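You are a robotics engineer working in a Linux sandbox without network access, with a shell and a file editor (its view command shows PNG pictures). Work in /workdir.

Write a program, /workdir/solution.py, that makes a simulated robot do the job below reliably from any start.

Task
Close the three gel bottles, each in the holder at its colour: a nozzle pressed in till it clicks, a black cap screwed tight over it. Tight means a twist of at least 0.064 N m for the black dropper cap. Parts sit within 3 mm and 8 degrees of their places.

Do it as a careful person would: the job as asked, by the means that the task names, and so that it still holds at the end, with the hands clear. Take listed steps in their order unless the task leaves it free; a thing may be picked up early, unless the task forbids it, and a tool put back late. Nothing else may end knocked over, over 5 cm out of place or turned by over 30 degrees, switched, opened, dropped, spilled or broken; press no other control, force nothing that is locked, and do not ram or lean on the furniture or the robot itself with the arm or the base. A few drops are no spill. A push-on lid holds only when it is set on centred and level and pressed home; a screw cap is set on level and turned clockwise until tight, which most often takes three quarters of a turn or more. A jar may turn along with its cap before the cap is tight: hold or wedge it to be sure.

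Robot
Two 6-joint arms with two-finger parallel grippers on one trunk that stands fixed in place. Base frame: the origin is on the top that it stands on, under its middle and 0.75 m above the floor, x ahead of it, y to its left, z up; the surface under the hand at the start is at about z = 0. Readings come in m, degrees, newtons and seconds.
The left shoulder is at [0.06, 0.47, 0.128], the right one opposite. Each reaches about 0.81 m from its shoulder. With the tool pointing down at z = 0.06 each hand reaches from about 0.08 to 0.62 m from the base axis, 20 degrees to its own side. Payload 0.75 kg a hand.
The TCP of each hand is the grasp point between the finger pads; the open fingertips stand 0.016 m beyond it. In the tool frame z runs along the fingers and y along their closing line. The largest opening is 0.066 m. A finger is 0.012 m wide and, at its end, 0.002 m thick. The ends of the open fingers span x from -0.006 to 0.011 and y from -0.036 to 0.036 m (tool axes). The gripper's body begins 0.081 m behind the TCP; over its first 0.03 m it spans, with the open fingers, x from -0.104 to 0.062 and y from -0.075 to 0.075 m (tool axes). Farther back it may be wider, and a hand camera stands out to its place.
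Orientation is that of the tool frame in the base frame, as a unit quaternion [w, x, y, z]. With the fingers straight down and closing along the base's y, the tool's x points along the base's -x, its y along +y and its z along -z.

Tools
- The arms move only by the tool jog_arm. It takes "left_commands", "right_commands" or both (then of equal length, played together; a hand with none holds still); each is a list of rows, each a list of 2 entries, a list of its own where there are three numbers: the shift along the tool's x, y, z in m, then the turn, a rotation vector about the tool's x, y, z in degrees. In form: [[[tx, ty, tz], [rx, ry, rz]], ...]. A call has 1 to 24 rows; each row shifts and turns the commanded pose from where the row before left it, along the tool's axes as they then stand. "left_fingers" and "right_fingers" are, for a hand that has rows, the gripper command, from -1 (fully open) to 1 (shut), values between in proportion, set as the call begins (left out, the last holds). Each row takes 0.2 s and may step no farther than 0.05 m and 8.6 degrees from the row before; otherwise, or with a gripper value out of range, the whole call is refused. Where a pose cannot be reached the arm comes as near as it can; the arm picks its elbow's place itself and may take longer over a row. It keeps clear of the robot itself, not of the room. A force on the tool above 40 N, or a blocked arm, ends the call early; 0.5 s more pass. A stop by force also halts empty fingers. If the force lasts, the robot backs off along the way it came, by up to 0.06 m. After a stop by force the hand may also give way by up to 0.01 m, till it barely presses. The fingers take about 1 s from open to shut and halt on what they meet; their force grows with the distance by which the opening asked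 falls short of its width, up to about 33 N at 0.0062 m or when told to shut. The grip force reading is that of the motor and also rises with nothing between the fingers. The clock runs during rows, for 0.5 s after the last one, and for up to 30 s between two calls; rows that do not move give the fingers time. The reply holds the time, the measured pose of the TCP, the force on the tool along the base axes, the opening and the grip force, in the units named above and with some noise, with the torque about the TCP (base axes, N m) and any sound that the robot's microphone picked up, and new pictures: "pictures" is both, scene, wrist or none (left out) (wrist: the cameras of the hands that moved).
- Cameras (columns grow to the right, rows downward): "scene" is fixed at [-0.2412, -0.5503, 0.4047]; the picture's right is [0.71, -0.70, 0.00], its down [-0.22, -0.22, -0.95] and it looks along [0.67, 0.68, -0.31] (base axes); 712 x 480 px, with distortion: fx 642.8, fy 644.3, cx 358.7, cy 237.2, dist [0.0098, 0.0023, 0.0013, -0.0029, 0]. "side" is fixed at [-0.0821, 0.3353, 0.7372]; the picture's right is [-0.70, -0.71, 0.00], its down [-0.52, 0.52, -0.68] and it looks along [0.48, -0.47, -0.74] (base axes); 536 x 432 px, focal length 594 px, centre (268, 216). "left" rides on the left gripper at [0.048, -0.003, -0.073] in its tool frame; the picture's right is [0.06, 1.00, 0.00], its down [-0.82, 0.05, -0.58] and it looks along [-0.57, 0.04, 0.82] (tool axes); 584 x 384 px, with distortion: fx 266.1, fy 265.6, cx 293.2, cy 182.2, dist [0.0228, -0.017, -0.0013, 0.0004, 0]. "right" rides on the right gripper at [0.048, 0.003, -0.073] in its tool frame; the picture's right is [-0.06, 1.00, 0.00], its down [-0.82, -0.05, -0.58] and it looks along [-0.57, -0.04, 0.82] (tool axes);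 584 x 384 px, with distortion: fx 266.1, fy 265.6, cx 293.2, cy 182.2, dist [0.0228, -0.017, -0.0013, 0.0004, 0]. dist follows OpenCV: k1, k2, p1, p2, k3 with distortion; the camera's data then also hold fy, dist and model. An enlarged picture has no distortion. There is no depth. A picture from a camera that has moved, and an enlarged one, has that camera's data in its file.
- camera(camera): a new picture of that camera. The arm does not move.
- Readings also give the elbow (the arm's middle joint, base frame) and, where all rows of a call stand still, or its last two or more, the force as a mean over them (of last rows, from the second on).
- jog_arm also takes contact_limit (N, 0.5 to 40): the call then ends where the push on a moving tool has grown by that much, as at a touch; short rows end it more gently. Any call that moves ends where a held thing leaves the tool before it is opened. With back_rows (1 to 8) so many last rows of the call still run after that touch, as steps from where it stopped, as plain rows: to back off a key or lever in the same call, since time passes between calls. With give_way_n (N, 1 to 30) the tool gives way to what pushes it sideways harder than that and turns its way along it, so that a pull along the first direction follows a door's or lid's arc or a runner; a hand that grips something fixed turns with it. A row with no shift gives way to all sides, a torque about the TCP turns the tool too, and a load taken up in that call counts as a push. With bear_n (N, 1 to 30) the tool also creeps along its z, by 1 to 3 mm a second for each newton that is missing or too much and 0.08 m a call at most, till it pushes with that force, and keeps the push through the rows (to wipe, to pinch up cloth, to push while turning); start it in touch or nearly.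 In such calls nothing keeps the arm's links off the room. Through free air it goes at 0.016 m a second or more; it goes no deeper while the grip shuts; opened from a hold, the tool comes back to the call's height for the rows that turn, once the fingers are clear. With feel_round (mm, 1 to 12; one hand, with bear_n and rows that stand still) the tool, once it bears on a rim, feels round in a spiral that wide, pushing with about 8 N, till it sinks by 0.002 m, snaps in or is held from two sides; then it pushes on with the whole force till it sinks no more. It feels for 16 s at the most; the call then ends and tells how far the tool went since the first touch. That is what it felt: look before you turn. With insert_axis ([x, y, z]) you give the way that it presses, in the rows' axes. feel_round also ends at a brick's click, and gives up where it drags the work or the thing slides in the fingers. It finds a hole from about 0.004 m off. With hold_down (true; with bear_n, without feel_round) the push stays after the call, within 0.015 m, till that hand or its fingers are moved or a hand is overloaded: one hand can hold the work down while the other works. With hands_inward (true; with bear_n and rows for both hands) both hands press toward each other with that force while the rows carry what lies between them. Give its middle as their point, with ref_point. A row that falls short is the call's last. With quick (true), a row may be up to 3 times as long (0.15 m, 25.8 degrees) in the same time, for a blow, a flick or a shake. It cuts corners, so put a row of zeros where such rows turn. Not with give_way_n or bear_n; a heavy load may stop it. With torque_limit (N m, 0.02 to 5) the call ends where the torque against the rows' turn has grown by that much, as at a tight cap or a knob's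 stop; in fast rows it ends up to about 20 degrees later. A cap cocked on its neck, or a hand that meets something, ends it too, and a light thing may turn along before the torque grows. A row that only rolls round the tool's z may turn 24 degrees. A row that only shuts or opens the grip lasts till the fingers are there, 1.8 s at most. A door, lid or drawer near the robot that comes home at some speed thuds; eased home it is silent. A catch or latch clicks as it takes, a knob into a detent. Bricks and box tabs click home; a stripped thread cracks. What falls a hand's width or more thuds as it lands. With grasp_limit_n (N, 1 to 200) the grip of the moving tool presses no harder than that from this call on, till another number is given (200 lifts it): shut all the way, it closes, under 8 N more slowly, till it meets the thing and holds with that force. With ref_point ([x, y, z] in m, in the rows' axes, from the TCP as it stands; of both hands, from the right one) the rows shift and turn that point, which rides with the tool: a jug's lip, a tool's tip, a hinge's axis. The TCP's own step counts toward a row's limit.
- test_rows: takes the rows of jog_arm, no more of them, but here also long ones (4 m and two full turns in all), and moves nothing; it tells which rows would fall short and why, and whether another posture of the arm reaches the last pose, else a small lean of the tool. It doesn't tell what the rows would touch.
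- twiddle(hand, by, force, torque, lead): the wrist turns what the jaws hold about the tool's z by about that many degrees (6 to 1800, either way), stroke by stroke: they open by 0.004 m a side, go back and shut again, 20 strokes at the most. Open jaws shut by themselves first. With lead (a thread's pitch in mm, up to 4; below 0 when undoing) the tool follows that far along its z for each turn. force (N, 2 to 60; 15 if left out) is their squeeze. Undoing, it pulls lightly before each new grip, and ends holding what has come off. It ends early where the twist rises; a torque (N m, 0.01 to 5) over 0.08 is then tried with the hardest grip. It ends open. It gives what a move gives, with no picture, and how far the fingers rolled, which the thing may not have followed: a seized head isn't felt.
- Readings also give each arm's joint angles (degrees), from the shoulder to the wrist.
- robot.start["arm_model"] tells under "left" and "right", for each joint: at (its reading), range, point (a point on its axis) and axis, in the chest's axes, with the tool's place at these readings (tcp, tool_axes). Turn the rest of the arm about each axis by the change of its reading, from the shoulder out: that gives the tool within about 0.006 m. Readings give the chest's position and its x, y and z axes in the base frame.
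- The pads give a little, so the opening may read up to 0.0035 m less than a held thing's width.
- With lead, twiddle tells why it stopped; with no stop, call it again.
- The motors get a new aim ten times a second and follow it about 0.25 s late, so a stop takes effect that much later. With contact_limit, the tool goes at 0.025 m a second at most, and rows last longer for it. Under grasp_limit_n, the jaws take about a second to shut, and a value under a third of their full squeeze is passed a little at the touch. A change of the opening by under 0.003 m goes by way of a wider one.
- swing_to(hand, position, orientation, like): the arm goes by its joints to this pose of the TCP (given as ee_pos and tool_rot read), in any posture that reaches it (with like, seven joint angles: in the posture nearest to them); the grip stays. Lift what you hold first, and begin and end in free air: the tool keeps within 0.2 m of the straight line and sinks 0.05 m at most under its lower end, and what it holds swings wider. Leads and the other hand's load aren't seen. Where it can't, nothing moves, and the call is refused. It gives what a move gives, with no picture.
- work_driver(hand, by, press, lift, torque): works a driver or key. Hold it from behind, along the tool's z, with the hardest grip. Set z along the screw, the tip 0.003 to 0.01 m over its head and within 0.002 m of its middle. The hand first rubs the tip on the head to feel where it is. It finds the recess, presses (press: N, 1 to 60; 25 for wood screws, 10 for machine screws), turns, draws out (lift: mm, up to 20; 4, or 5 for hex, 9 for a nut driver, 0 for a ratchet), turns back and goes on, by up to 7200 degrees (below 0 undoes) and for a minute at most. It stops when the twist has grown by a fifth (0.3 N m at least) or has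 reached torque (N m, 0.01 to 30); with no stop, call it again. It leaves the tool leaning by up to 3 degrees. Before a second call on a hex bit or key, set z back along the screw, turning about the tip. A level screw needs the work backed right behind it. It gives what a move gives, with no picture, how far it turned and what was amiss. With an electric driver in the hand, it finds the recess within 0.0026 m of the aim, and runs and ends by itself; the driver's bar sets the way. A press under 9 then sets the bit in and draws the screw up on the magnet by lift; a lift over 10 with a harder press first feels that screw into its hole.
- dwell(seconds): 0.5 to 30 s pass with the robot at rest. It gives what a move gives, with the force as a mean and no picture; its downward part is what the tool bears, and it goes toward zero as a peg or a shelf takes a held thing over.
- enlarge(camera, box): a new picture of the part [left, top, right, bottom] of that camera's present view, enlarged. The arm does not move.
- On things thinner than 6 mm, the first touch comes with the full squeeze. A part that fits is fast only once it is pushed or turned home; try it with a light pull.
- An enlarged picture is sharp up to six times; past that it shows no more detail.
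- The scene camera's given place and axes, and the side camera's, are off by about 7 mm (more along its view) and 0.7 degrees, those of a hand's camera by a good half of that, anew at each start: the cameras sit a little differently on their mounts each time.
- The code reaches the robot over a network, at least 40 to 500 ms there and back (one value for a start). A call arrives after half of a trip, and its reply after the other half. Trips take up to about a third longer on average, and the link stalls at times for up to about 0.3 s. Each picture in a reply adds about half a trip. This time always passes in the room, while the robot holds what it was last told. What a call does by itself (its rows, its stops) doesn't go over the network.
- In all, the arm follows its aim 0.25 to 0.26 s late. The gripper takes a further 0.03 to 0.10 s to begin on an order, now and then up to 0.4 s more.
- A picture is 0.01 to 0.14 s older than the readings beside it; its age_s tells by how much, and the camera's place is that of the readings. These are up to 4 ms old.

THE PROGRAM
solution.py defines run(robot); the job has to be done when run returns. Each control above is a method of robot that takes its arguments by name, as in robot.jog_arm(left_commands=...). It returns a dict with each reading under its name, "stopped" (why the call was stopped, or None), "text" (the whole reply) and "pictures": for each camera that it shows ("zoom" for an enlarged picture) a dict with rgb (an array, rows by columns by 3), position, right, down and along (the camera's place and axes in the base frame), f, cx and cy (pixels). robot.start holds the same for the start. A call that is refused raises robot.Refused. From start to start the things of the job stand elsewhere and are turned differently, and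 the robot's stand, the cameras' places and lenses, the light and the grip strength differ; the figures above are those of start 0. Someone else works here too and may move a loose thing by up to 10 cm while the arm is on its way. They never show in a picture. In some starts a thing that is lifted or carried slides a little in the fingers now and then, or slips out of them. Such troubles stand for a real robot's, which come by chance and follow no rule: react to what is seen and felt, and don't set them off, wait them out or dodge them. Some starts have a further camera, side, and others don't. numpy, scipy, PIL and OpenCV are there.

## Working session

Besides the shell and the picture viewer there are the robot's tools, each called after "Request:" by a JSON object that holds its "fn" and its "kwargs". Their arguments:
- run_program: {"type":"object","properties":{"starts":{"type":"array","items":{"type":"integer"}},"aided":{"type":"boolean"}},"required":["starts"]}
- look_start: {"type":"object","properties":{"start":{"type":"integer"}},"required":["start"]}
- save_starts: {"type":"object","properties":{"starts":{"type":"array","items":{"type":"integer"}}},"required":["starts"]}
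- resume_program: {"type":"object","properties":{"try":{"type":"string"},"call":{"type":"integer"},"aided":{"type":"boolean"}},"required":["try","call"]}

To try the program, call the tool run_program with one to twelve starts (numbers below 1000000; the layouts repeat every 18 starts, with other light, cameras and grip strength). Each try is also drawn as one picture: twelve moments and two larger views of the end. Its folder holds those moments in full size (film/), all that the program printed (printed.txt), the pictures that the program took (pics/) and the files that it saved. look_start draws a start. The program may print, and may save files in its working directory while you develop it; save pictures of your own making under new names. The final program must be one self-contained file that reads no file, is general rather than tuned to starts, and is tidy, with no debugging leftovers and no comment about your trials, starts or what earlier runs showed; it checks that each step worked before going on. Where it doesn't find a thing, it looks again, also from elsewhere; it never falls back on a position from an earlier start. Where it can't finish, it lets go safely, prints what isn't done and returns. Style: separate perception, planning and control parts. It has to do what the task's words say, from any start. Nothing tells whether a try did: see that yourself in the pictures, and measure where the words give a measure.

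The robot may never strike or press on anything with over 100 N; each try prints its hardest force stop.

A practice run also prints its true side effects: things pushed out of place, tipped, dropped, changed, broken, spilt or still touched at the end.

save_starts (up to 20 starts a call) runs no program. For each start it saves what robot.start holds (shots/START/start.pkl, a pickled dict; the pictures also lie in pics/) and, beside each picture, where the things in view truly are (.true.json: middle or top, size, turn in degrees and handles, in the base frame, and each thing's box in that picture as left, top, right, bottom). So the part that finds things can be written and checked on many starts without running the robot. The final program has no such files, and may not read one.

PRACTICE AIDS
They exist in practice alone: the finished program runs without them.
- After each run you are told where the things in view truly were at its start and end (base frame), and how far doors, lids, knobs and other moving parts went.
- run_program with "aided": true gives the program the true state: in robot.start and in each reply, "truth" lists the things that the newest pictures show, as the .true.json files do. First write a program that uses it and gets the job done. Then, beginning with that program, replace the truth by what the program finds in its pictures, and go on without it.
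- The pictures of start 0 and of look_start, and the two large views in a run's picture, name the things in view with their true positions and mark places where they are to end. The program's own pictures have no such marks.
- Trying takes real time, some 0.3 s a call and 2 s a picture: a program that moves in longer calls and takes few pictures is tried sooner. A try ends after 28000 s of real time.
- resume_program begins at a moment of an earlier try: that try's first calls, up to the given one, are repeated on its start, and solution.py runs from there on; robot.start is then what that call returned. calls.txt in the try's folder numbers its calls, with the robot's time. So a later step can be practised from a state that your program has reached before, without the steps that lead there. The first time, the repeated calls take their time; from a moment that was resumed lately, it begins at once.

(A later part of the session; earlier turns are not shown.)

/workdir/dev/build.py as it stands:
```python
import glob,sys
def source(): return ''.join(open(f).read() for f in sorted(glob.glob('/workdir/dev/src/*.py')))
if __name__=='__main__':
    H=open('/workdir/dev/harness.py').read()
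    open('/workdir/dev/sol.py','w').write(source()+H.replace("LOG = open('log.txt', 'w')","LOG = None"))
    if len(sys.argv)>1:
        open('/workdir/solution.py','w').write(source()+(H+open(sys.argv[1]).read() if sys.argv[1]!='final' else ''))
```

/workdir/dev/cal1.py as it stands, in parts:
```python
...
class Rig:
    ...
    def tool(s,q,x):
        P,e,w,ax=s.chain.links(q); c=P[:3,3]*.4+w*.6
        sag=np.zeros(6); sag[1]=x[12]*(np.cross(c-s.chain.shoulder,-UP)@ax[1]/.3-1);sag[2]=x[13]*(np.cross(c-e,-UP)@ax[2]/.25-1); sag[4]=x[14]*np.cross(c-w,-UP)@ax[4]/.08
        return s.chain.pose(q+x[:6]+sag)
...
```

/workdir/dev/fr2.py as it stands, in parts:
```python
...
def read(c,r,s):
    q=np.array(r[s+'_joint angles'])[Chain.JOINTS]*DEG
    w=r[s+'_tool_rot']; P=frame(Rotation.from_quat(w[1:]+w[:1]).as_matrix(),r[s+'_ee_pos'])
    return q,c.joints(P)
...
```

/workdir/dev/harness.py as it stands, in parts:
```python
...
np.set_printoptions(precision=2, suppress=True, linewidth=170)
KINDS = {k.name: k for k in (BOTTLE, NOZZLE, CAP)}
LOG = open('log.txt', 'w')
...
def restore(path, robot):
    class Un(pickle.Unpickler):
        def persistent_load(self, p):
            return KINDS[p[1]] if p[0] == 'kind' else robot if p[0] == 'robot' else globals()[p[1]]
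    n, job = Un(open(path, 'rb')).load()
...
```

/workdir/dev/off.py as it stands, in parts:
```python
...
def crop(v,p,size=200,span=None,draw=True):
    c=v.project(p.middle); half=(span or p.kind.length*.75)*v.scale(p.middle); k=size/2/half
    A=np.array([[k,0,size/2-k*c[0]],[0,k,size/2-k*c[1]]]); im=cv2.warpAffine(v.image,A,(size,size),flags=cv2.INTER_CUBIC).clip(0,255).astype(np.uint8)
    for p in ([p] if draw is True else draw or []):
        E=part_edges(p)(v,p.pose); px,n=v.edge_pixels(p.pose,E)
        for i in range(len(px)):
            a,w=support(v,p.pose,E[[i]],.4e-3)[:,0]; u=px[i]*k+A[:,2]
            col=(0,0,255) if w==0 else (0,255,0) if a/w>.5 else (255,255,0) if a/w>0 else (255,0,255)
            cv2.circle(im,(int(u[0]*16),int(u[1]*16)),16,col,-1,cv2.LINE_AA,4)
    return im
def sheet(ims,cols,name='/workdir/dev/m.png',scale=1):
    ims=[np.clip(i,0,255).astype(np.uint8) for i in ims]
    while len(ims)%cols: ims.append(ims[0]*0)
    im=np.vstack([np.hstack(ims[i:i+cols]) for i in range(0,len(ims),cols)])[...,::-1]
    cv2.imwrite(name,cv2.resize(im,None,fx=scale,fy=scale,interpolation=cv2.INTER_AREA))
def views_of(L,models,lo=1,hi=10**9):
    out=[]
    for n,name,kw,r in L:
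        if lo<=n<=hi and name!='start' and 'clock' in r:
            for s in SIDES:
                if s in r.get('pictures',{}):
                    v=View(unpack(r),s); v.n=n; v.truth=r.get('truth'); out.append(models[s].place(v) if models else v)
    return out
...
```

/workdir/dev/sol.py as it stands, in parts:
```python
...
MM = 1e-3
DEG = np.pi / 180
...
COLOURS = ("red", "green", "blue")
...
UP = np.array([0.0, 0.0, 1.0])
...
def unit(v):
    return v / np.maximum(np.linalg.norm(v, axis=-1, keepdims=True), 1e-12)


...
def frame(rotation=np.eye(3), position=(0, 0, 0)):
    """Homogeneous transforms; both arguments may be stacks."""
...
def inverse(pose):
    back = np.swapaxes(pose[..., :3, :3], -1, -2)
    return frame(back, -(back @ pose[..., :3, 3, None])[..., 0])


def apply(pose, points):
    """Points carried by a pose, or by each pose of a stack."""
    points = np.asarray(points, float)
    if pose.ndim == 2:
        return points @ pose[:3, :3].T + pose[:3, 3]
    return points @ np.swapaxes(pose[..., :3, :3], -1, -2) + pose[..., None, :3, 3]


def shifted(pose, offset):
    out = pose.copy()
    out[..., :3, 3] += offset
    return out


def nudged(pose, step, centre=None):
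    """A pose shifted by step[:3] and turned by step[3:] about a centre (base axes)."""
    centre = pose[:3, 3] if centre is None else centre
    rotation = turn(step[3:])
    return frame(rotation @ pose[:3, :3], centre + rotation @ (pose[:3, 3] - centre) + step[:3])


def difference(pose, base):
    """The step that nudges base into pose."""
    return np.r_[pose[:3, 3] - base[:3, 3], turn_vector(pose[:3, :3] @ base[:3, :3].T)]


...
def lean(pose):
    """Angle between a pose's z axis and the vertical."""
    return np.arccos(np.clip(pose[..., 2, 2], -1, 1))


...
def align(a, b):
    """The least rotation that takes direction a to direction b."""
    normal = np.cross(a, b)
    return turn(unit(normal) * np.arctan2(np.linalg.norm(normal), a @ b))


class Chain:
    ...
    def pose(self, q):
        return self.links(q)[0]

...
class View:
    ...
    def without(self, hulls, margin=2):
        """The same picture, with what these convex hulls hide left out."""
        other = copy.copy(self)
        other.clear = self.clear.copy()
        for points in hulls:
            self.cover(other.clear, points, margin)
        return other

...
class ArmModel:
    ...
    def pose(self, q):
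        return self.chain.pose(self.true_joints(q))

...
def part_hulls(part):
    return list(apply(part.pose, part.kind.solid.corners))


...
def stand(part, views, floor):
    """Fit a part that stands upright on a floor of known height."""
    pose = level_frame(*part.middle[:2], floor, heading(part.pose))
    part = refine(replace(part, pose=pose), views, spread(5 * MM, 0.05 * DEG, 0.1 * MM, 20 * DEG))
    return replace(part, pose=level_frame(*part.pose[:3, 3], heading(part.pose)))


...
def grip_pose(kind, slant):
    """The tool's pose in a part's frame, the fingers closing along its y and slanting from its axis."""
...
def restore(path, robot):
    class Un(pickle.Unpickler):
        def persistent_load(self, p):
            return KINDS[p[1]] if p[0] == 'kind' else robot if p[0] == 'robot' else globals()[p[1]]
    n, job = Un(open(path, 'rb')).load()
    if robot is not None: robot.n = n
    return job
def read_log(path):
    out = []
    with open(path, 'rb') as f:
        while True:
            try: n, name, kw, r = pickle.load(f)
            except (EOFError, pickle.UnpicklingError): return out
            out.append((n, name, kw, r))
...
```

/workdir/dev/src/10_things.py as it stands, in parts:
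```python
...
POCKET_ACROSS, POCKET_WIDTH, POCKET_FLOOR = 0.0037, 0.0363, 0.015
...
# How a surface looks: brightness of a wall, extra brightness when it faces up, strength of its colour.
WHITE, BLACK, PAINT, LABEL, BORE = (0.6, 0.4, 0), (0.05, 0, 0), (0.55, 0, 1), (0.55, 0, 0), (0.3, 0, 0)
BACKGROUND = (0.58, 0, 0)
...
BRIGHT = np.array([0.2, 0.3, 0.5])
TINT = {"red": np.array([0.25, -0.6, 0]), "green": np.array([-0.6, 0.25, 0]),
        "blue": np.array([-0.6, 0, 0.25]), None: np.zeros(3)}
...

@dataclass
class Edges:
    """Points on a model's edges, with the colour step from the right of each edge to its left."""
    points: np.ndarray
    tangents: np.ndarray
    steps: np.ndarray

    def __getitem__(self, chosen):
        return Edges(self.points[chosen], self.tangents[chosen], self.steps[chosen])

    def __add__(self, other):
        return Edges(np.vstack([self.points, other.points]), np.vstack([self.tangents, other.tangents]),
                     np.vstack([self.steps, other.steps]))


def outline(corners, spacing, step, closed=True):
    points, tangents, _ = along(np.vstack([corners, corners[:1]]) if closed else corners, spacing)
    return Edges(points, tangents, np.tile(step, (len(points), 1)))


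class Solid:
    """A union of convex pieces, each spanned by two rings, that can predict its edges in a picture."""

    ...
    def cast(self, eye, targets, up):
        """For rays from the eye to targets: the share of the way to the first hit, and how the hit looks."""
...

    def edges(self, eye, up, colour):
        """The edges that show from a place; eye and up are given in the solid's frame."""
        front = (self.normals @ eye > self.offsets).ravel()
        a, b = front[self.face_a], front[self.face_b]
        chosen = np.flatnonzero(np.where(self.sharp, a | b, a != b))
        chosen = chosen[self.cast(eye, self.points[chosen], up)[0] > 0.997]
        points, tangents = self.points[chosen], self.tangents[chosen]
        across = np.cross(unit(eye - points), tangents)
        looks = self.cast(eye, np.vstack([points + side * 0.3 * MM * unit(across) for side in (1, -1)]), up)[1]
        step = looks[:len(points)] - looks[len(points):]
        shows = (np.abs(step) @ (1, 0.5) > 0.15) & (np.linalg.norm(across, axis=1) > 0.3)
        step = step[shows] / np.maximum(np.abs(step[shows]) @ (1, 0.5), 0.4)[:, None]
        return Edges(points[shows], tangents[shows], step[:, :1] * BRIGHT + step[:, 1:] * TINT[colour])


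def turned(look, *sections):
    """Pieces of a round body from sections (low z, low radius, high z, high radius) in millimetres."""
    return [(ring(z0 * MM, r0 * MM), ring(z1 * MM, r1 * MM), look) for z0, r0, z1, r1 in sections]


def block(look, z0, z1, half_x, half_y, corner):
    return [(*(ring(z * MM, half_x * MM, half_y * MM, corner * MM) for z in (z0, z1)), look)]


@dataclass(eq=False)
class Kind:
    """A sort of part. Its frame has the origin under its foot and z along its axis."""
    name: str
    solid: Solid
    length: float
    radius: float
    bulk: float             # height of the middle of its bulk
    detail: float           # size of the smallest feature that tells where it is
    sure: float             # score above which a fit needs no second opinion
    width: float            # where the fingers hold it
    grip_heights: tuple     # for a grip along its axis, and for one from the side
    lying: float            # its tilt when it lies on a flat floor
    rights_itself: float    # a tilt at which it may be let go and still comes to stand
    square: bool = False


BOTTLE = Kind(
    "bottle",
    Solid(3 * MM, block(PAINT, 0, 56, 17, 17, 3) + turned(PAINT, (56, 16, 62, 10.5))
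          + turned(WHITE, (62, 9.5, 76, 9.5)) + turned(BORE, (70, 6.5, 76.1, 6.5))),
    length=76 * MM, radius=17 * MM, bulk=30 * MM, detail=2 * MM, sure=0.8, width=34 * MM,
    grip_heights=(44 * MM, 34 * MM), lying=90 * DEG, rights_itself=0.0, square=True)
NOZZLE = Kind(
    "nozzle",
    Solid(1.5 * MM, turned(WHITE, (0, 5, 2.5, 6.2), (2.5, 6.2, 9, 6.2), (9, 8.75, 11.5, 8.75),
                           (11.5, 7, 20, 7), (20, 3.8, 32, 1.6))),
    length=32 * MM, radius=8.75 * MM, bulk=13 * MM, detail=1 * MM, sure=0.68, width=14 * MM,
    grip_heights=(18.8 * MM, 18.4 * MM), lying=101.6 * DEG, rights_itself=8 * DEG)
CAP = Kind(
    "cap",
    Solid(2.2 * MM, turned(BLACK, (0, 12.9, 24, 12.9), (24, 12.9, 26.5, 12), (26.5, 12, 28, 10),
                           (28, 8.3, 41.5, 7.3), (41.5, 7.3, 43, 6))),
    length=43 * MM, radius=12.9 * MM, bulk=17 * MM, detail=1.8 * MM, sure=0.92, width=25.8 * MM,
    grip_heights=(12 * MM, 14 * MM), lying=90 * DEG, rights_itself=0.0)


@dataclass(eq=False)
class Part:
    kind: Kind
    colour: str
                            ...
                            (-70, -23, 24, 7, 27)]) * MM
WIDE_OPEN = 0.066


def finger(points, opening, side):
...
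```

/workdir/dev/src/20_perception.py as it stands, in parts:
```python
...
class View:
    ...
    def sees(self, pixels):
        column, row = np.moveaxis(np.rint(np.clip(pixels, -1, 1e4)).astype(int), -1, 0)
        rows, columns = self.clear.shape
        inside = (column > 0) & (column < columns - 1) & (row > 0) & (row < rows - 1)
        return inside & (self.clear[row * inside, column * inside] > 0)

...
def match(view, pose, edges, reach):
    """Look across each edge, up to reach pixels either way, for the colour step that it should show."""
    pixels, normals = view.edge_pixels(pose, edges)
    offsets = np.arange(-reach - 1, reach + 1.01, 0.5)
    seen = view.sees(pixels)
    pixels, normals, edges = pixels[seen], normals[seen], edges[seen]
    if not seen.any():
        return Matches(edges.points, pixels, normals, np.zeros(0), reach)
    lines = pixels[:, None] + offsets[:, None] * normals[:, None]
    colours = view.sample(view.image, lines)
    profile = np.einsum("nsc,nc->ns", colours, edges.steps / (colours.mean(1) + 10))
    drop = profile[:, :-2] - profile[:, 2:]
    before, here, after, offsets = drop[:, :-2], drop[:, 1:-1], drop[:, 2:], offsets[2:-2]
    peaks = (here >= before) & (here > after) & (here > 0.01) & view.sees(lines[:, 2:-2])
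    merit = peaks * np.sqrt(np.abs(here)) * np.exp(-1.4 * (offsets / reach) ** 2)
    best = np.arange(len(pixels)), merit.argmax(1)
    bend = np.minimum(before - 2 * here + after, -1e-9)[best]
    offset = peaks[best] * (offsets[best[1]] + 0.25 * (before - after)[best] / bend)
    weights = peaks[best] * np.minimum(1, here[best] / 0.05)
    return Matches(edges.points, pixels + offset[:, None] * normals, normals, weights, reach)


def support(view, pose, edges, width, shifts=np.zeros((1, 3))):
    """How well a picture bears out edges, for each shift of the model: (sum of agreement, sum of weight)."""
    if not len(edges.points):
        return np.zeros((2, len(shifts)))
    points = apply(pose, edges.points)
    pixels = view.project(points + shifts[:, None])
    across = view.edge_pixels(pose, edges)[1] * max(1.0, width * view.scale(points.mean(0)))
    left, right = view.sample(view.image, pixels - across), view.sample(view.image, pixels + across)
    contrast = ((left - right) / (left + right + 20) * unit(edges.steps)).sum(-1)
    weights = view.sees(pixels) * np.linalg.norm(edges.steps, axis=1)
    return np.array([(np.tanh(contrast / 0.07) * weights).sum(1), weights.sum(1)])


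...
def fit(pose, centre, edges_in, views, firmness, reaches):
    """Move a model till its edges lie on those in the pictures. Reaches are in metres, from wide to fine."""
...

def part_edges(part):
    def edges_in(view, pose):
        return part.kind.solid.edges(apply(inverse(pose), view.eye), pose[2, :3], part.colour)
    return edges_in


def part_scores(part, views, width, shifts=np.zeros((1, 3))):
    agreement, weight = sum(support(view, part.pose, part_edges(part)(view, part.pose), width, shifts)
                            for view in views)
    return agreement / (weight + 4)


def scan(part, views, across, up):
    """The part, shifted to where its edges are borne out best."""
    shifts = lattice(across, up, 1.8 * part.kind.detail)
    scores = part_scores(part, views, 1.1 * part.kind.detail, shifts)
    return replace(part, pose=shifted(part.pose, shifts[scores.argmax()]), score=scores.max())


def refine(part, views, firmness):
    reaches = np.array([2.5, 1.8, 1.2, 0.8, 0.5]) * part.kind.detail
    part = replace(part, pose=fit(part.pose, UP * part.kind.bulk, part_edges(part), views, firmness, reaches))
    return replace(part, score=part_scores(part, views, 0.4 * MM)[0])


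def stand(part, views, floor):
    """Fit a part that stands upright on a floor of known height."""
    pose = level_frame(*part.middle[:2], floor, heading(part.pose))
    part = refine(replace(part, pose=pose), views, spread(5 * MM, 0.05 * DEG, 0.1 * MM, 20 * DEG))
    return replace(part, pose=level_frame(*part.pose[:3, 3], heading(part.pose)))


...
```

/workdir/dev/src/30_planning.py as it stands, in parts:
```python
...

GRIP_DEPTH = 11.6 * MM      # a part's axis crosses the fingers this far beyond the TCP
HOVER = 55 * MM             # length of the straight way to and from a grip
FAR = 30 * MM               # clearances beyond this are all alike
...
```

```bash
cd /workdir; python3 dev/build.py; cat > dev/t.py <<'E'
from off import *
L=read_log('runs/014_start227/log.pkl'); job=restore('runs/014_start227/ck_nozzles.pkl',None)
V=views_of(L,job.models)
ims=[]
for v in V:
    print(v.n,v.side,round(v.opening*1000,1))
    if v.opening<.04:
        p=Part(NOZZLE if v.opening<.02 else CAP,None,v.tool@inverse(grip_pose(NOZZLE if v.opening<.02 else CAP,np.array(0.))))
        ims.append(crop(v,p,300,span=.03,draw=False))
sheet(ims[:16],4)
E
OMP_NUM_THREADS=1 PYTHONPATH=dev python3 dev/t.py | tr '\n' ';'
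```

```text
Traceback (most recent call last):
  File "/workdir/dev/t.py", line 1, in <module>
    from off import *
  File "/workdir/dev/off.py", line 2, in <module>
    from sol import *
  File "/workdir/dev/sol.py", line 10, in <module>
    import cv2
ModuleNotFoundError: No module named 'cv2'
```

View /workdir/dev/m.png

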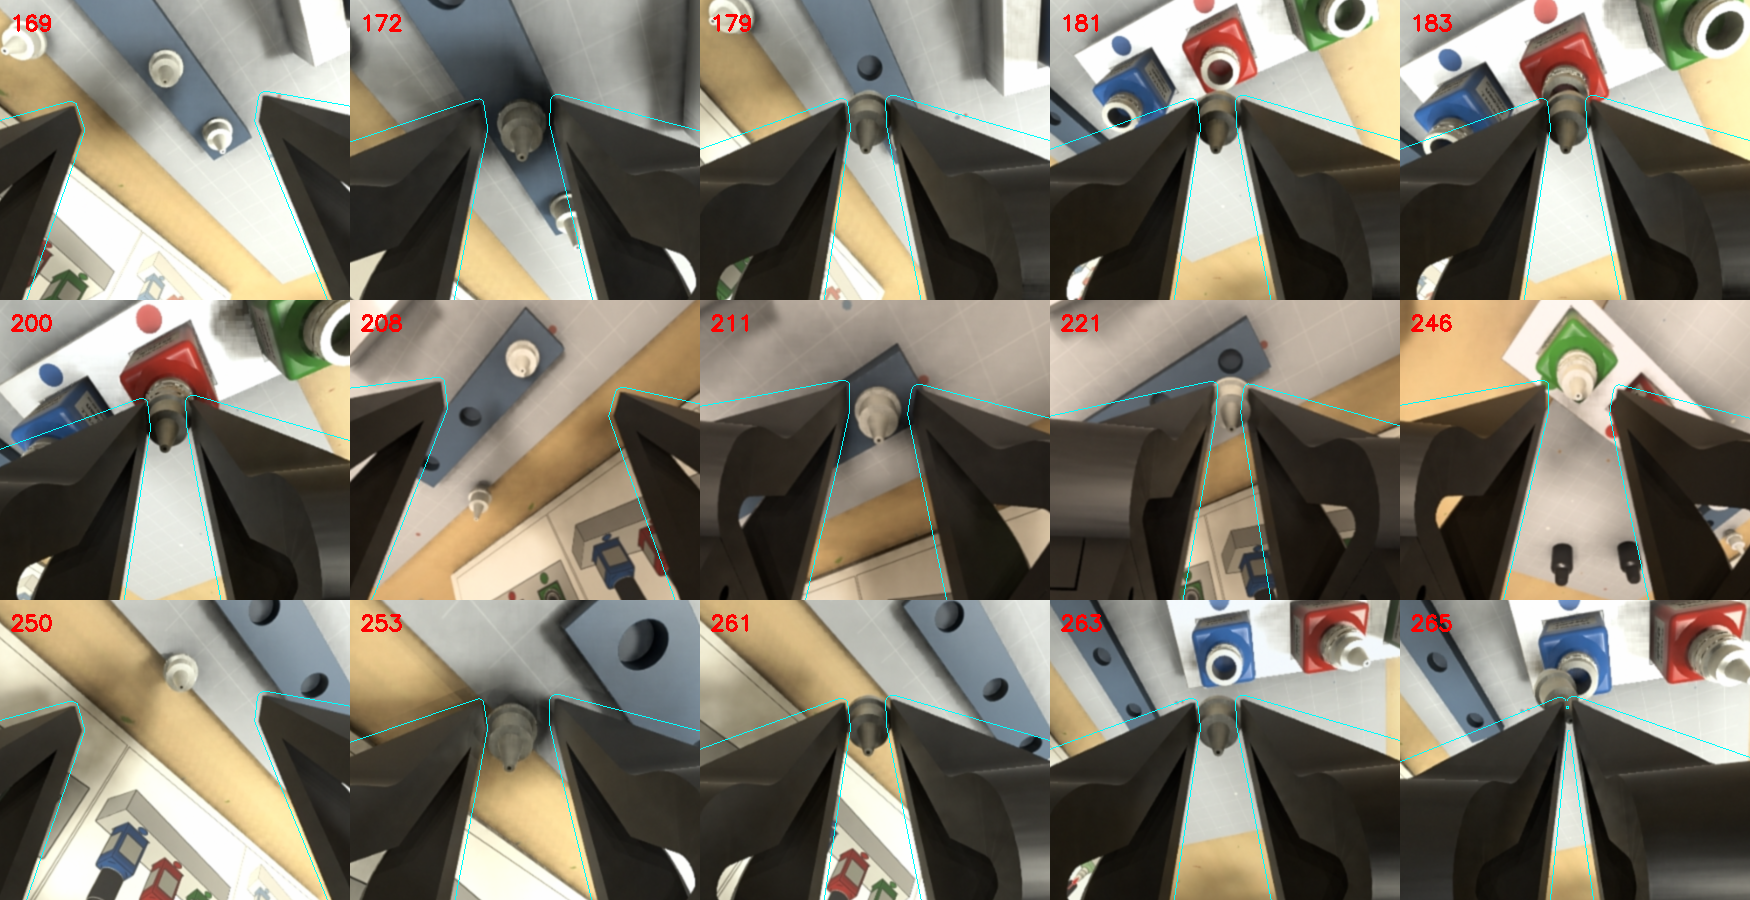

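```bash
cd /workdir; cat > dev/t.py <<'E'
from off import *
job=restore('runs/014_start227/ck_nozzles.pkl',None)
ims=[]
for f in sorted(glob.glob('runs/01[0-4]_start227/log.pkl')):
  L=read_log(f); V=views_of(L,job.models)
  for v in V:
    if .008<v.opening<.02:
        print(f[5:8],v.n,v.side,round(v.opening*1000,1),end=';')
        p=Part(NOZZLE,None,v.tool@inverse(grip_pose(NOZZLE,np.array(0.))))
        ims.append(crop(v,p,240,span=.022,draw=False))
print(len(ims))
sheet(ims[:24],6)
E
OMP_NUM_THREADS=1 python3 dev/t.py
```

```text
013 179 right 15.8;013 181 right 15.8;013 183 right 15.8;013 200 right 15.8;013 221 left 12.3;013 223 left 12.3;013 225 left 12.3;013 242 left 12.3;013 261 right 15.9;013 263 right 15.9;014 178 right 12.1;014 203 left 12.4;014 235 right 12.5;13
```

View /workdir/dev/m.png

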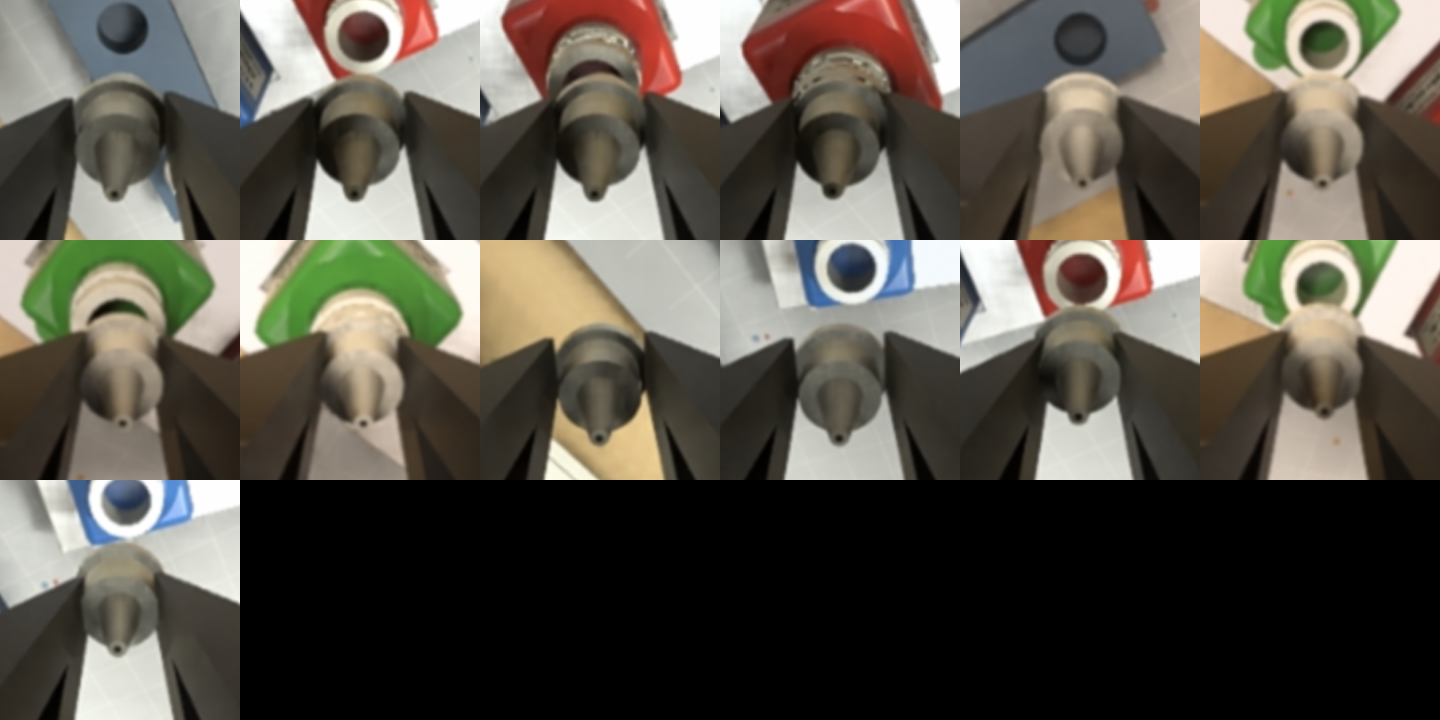

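```bash
cd /workdir; cat > dev/t.py <<'E'
from off import *
job=restore('runs/014_start227/ck_nozzles.pkl',None)
L=read_log('runs/014_start227/log.pkl'); V=views_of(L,job.models,251)
pieces=lambda: block(PAINT, 0, 56, 17, 17, 3) + turned(PAINT, (56, 16, 62, 10.5))+ turned(WHITE, (62, 9.5, 76, 9.5),(76,8.75,78.5,8.75),(78.5,7,87,7),(87,3.8,99,1.6))
K=replace(BOTTLE,solid=Solid(2*MM,pieces()))
ims=[]
for v in V:
    if .02<v.opening<.03 and .13<v.tool[2,3]<.19:
        c=min(COLOURS,key=lambda c:np.linalg.norm(job.seated[c][0].pose[:2,3]-v.tool[:2,3])); b,n=job.seated[c]
        if np.linalg.norm(b.pose[:2,3]-v.tool[:2,3])>.02: continue
        cap=Part(CAP,None,v.tool@inverse(grip_pose(CAP,np.array(0.))))
        w=v.without(part_hulls(cap)+part_hulls(n)); p=stand(b,[w],POCKET_FLOOR); print(v.n,c,difference(p.pose,b.pose)*1000,p.score); ims.append(crop(w,p,400,span=.04))
        w=v.without(part_hulls(cap)); p=stand(replace(b,kind=K),[w],POCKET_FLOOR); print(v.n,c,difference(p.pose,b.pose)*1000,p.score); ims.append(crop(w,p,400,span=.04))
        ims.append(crop(w,p,400,span=.04,draw=False))
sheet(ims,3)
E
OMP_NUM_THREADS=1 python3 dev/t.py
```

```text
264 red [-0.38 -2.01  0.01  0.    0.    2.  ] 0.8862582529007859
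264 red [  0.2   -0.97   0.     0.     0.   -26.3 ] 0.7251628627682414
354 green [ -0.62   1.56  -0.     0.     0.   -25.82] 0.845223897340956
354 green [ -0.79   0.4   -0.02   0.     0.   -14.74] 0.6833981925030539
374 green [-1.09  2.76  0.01  0.    0.   78.02] 0.10728713988653535
374 green [-1.43  0.11  0.01  0.    0.   96.23] 0.08075787853885605
393 blue [ -0.13  -1.96   0.01   0.     0.   -24.16] 0.8671178911875106
393 blue [  0.22  -1.24   0.     0.     0.   -29.36] 0.6949030526289557
```

View /workdir/dev/m.png

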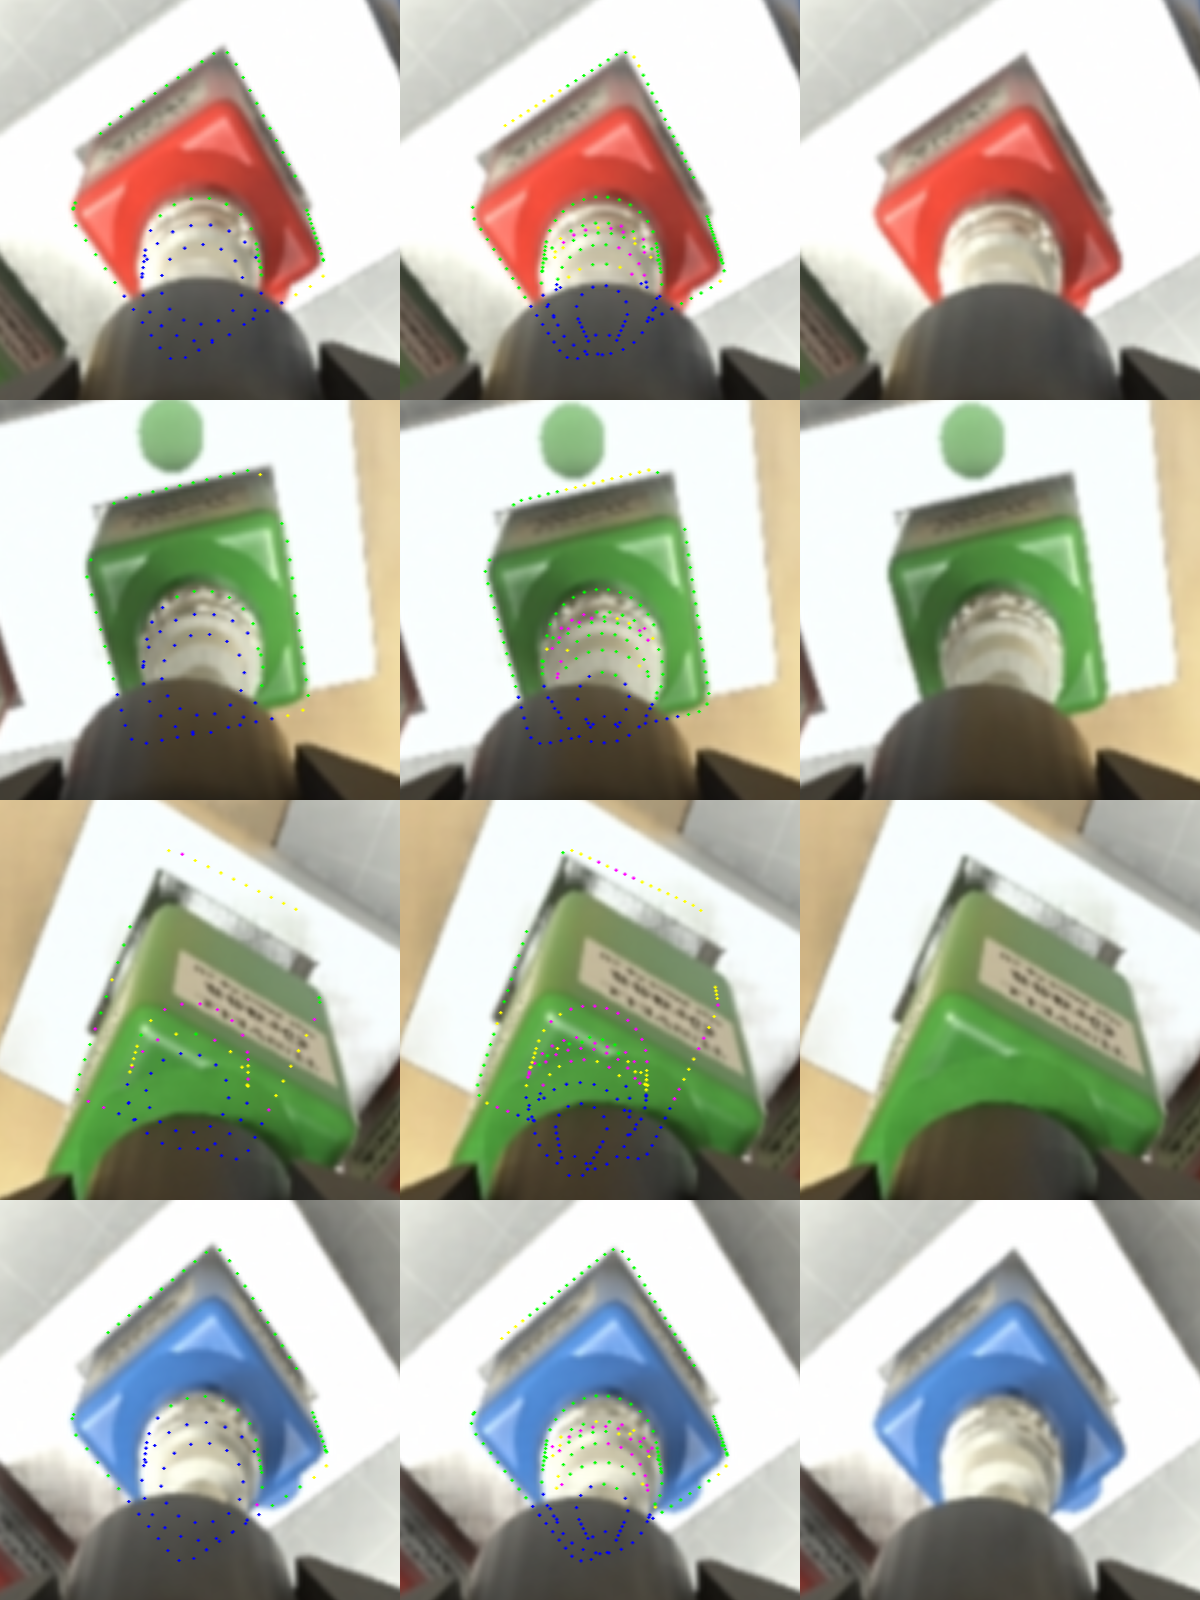

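```bash
cd /workdir; cp -r dev/src dev/src_v1; python3 - <<'E'
import re
p='dev/src/10_things.py'; s=open(p).read()
s=s.replace('WHITE, BLACK, PAINT, LABEL, BORE = (0.6, 0.4, 0), (0.05, 0, 0), (0.55, 0, 1), (0.55, 0, 0), (0.3, 0, 0)','WHITE, BLACK, PAINT, BORE = (0.6, 0.4, 0), (0.05, 0, 0), (0.55, 0, 1), (0.3, 0, 0)')
s=s.replace('''    """Points on a model's edges, with the colour step from the right of each edge to its left."""''','''    """Points on a model's edges, with the colour step from the right of each edge to its left (zero: any step)."""''')
old=s[s.index('    def edges(self, eye, up, colour):'):s.index('def turned(')]
new='''    def contours(self, eye, up):
        """The edges that show from a place, whatever the light; eye and up are given in the solid's frame."""
        front = (self.normals @ eye > self.offsets).ravel()
        a, b = front[self.face_a], front[self.face_b]
        chosen = np.flatnonzero(np.where(self.sharp, a | b, a != b))
        chosen = chosen[self.cast(eye, self.points[chosen], up)[0] > 0.997]
        chosen = chosen[np.abs((unit(eye - self.points[chosen]) * self.tangents[chosen]).sum(1)) < 0.95]
        return Edges(self.points[chosen], self.tangents[chosen], np.zeros((len(chosen), 3)))

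    def edges(self, eye, up, colour):
        """The contours that stand out under a light from above."""
        edges = self.contours(eye, up)
        across = 0.3 * MM * unit(np.cross(eye - edges.points, edges.tangents))
        left, right = np.split(self.cast(eye, np.vstack([edges.points + across, edges.points - across]), up)[1], 2)
        step, size = left - right, np.abs(left - right) @ (1, 0.5)
        edges.steps = (step[:, :1] * BRIGHT + step[:, 1:] * TINT[colour]) / np.maximum(size, 0.4)[:, None]
        return edges[size > 0.15]


'''
s=s.replace(old,new)
old=s[s.index('@dataclass(eq=False)\nclass Kind:'):s.index('@dataclass\nclass Scene:')]
new='''@dataclass(eq=False)
class Kind:
    """A sort of part. Its frame has the origin under its foot and z along its axis."""
    name: str
    solid: Solid
    length: float
    radius: float
    bulk: float             # height of the middle of its bulk
    seat: float             # height of its foot over the bottle's, once it is in place
    detail: float           # size of the smallest feature that tells where it is
    sure: float             # score above which a fit needs no second opinion
    width: float            # where the fingers hold it
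    held_openings: tuple    # the range in which the opening reads in a sound grip
    squeeze: float          # newtons
    grip_heights: tuple     # for a grip along its axis, and for one from the side
    lying: float            # its tilt when it lies on a flat floor
    rights_itself: float    # a tilt at which it may be let go and still comes to stand
    square: bool = False


def nozzle_pieces(z):
    return turned(WHITE, (z, 5, z + 2.5, 6.2), (z + 2.5, 6.2, z + 9, 6.2), (z + 9, 8.75, z + 11.5, 8.75),
                  (z + 11.5, 7, z + 20, 7), (z + 20, 3.8, z + 32, 1.6))


BOTTLE_PIECES = block(PAINT, 0, 56, 17, 17, 3) + turned(PAINT, (56, 16, 62, 10.5)) + turned(WHITE, (62, 9.5, 76, 9.5))
BOTTLE = Kind(
    "bottle", Solid(3 * MM, BOTTLE_PIECES + turned(BORE, (70, 6.5, 76.1, 6.5))),
    length=76 * MM, radius=17 * MM, bulk=30 * MM, seat=0.0, detail=2 * MM, sure=0.8,
    width=34 * MM, held_openings=(30 * MM, 37 * MM), squeeze=20, grip_heights=(44 * MM, 34 * MM),
    lying=90 * DEG, rights_itself=0.0, square=True)
NOZZLE = Kind(
    "nozzle", Solid(1.5 * MM, nozzle_pieces(0)),
    length=32 * MM, radius=8.75 * MM, bulk=13 * MM, seat=67 * MM, detail=1 * MM, sure=0.68,
    width=14 * MM, held_openings=(10.5 * MM, 14.5 * MM), squeeze=200, grip_heights=(18.8 * MM, 18.4 * MM),
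    lying=101.6 * DEG, rights_itself=8 * DEG)
CAP = Kind(
    "cap", Solid(2.2 * MM, turned(BLACK, (0, 12.9, 24, 12.9), (24, 12.9, 26.5, 12), (26.5, 12, 28, 10),
                                  (28, 8.3, 41.5, 7.3), (41.5, 7.3, 43, 6))),
    length=43 * MM, radius=12.9 * MM, bulk=17 * MM, seat=63 * MM, detail=1.8 * MM, sure=0.92,
    width=25.8 * MM, held_openings=(22 * MM, 28 * MM), squeeze=20, grip_heights=(12 * MM, 14 * MM),
    lying=90 * DEG, rights_itself=0.0)
KINDS = (BOTTLE, NOZZLE, CAP)
BOTTLE_WITH_NOZZLE = replace(BOTTLE, solid=Solid(2 * MM, BOTTLE_PIECES + nozzle_pieces(NOZZLE.seat / MM)))


@dataclass(eq=False)
class Part:
    kind: Kind
    colour: str
    pose: np.ndarray
    score: float = 0.0
    sunk: float = 0.0       # how much of it, from the foot up, is hidden in something else
    shaded: bool = False    # it may look darker as well as brighter than what is around it

    @property
    def middle(self):
        return apply(self.pose, UP * self.kind.bulk)

    @property
    def upright(self):
        return lean(self.pose) < 8 * DEG

    def edges(self, view, pose):
        """Its edges in a view, were it at a pose."""
        eye, up, solid = apply(inverse(pose), view.eye), pose[2, :3], self.kind.solid
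        edges = solid.contours(eye, up) if self.shaded else solid.edges(eye, up, self.colour)
        return edges[edges.points[:, 2] >= self.sunk]

    def __str__(self):
        return f"{self.colour} {self.kind.name}" if self.colour else self.kind.name


'''
s=s.replace(old,new)
open(p,'w').write(s)

p='dev/src/20_perception.py'; s=open(p).read()
s=s.replace('''    profile = np.einsum("nsc,nc->ns", colours, edges.steps / (colours.mean(1) + 10))
    drop = profile[:, :-2] - profile[:, 2:]
''','''    drop = edges.contrast(((colours[:, :-2] - colours[:, 2:]) / (colours.mean(1, keepdims=True) + 10))
                          .swapaxes(0, 1)).T * edges.strengths[:, None]
''')
s=s.replace('''    contrast = ((left - right) / (left + right + 20) * unit(edges.steps)).sum(-1)
    weights = view.sees(pixels) * np.linalg.norm(edges.steps, axis=1)
''','''    contrast = edges.contrast((left - right) / (left + right + 20))
    weights = view.sees(pixels) * edges.strengths
''')
old=s[s.index('def part_edges(part):'):s.index('def scan(')]
new='''def part_scores(part, views, width, shifts=np.zeros((1, 3))):
    agreement, weight = sum(support(view, part.pose, part.edges(view, part.pose), width, shifts) for view in views)
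    return agreement / (weight + 4)


'''
s=s.replace(old,new)
old=s[s.index('def refine('):s.index('def stand(')]
new='''def refine(part, views, firmness, reaches=(2.5, 1.8, 1.2, 0.8, 0.5)):
    pose = fit(part.pose, UP * part.kind.bulk, part.edges, views, firmness, np.array(reaches) * part.kind.detail)
    if not part.kind.square:
        pose[:3, :3] = align(part.pose[:3, 2], pose[:3, 2]) @ part.pose[:3, :3]
    part = replace(part, pose=pose)
    return replace(part, score=part_scores(part, views, 0.4 * MM)[0])


def in_hand(part, view):
    """Fit a held part, which may have slid or swung between the fingers since it was gripped."""
    part, axes = replace(part, shaded=part.kind is NOZZLE), view.tool[:3, :3]
    slides = np.array(list(itertools.product(np.arange(-10, 11), [0], np.arange(-6, 13, 2)))) * 0.4 * part.kind.detail
    pads, found = apply(view.tool, UP * GRIP_DEPTH), []
    for swing in np.arange(-30, 31, 3) * DEG:
        swung = replace(part, pose=nudged(part.pose, np.r_[0, 0, 0, axes[:, 1] * swing], pads))
        scores = part_scores(swung, [view], 0.4 * part.kind.detail, slides @ axes.T)
        scores -= np.linalg.norm(slides * (1, 0, 0.6), axis=1) * 15 + abs(swing) * 0.3
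        found.append((scores.max(), shifted(swung.pose, axes @ slides[scores.argmax()])))
    part.pose = max(found, key=lambda pair: pair[0])[1]
    both = np.kron(np.eye(2), axes)
    firmness = np.diag(np.array([1 * MM, 0.3 * MM, 1 * MM, 0.5 * DEG, 3 * DEG, 1 * DEG]) ** -2.0)
    return refine(part, [view], both @ firmness @ both.T, (0.9, 0.7, 0.5))


'''
s=s.replace(old,new)
open(p,'w').write(s)

p='dev/src/10_things.py'; s=open(p).read()
s=s.replace('''                     np.vstack([self.steps, other.steps]))
''','''                     np.vstack([self.steps, other.steps]))

    @property
    def strengths(self):
        return np.where(self.steps.any(1), np.linalg.norm(self.steps, axis=1), 0.6)

    def contrast(self, steps):
        """How much of the steps seen at these points is of the kind expected."""
        return np.where(self.steps.any(1), (steps * unit(self.steps)).sum(-1), np.linalg.norm(steps, axis=-1))
''')
s=s.replace('''WIDE_OPEN = 0.066
''','''WIDE_OPEN = 0.066
GRIP_DEPTH = 11.6 * MM      # a held part's axis crosses the fingers this far beyond the TCP
''')
open(p,'w').write(s)
p='dev/src/30_planning.py'; s=open(p).read()
s=s.replace("GRIP_DEPTH = 11.6 * MM      # a part's axis crosses the fingers this far beyond the TCP\n","")
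open(p,'w').write(s)
p='dev/harness.py'; s=open(p).read()
s=s.replace("KINDS = {k.name: k for k in (BOTTLE, NOZZLE, CAP)}","KIND = {k.name: k for k in (BOTTLE, NOZZLE, CAP)}").replace("KINDS[p[1]]","KIND[p[1]]")
open(p,'w').write(s)
p='dev/off.py'; s=open(p).read()
s=s.replace("part_edges(p)(v,p.pose)","p.edges(v,p.pose)")
open(p,'w').write(s)
E
python3 dev/build.py; cat > dev/t.py <<'E'
from off import *
job=restore('runs/014_start227/ck_nozzles.pkl',None)
ims=[]
for f in sorted(glob.glob('runs/01[0-4]_start227/log.pkl')):
  L=read_log(f); V=views_of(L,job.models)
  for v in V:
    if .008<v.opening<.02:
        g=inverse(grip_pose(NOZZLE,np.array(0.))); t=time.time()
        p=in_hand(Part(NOZZLE,None,v.tool@g),v); d=difference(inverse(v.tool)@p.pose,g)
        print(f[5:8],v.n,v.side,round(v.opening*1000,1),d[:3]*1000,d[3:]/DEG,round(p.score,2),round(time.time()-t,2))
        ims.append(crop(v,p,280,span=.018))
sheet(ims[:24],5)
E
OMP_NUM_THREADS=1 python3 dev/t.py
```

```text
013 179 right 15.8 [ 0.29 -0.12 -3.13] [ 0.06  2.79 -0.  ] 0.82 0.31
013 181 right 15.8 [ 0.32 -0.09 -4.04] [-0.6   1.52  0.02] 0.88 0.32
013 183 right 15.8 [ 0.04 -0.11 -2.53] [-0.53  2.74  0.01] 0.87 0.29
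013 200 right 15.8 [-0.44 -0.17 -4.02] [-0.52 -0.86 -0.  ] 0.81 0.31
013 221 left 12.3 [-0.51 -0.06 -1.64] [0.21 1.47 0.  ] 0.75 0.3
013 223 left 12.3 [ 0.65 -0.01 -1.71] [ 0.19  3.52 -0.01] 0.72 0.28
013 225 left 12.3 [ 0.04 -0.01  3.51] [-0.01 -0.1  -0.  ] 0.75 0.29
013 242 left 12.3 [ 4.46 -0.3  -0.72] [ 0.05  6.79 -0.  ] 0.77 0.33
013 261 right 15.9 [-2.09 -0.07 -3.24] [-0.08 -0.57 -0.  ] 0.87 0.33
013 263 right 15.9 [-2.14 -0.06 -3.34] [-0.11 -0.93  0.  ] 0.84 0.34
014 178 right 12.1 [ 0.42 -0.11 -0.91] [ 0.05 -0.39 -0.  ] 0.84 0.31
014 203 left 12.4 [0.56 0.   0.23] [ 0.26  0.89 -0.01] 0.74 0.32
014 235 right 12.5 [ 0.29 -0.01  0.97] [-0.31 -0.8  -0.  ] 0.82 0.3
```

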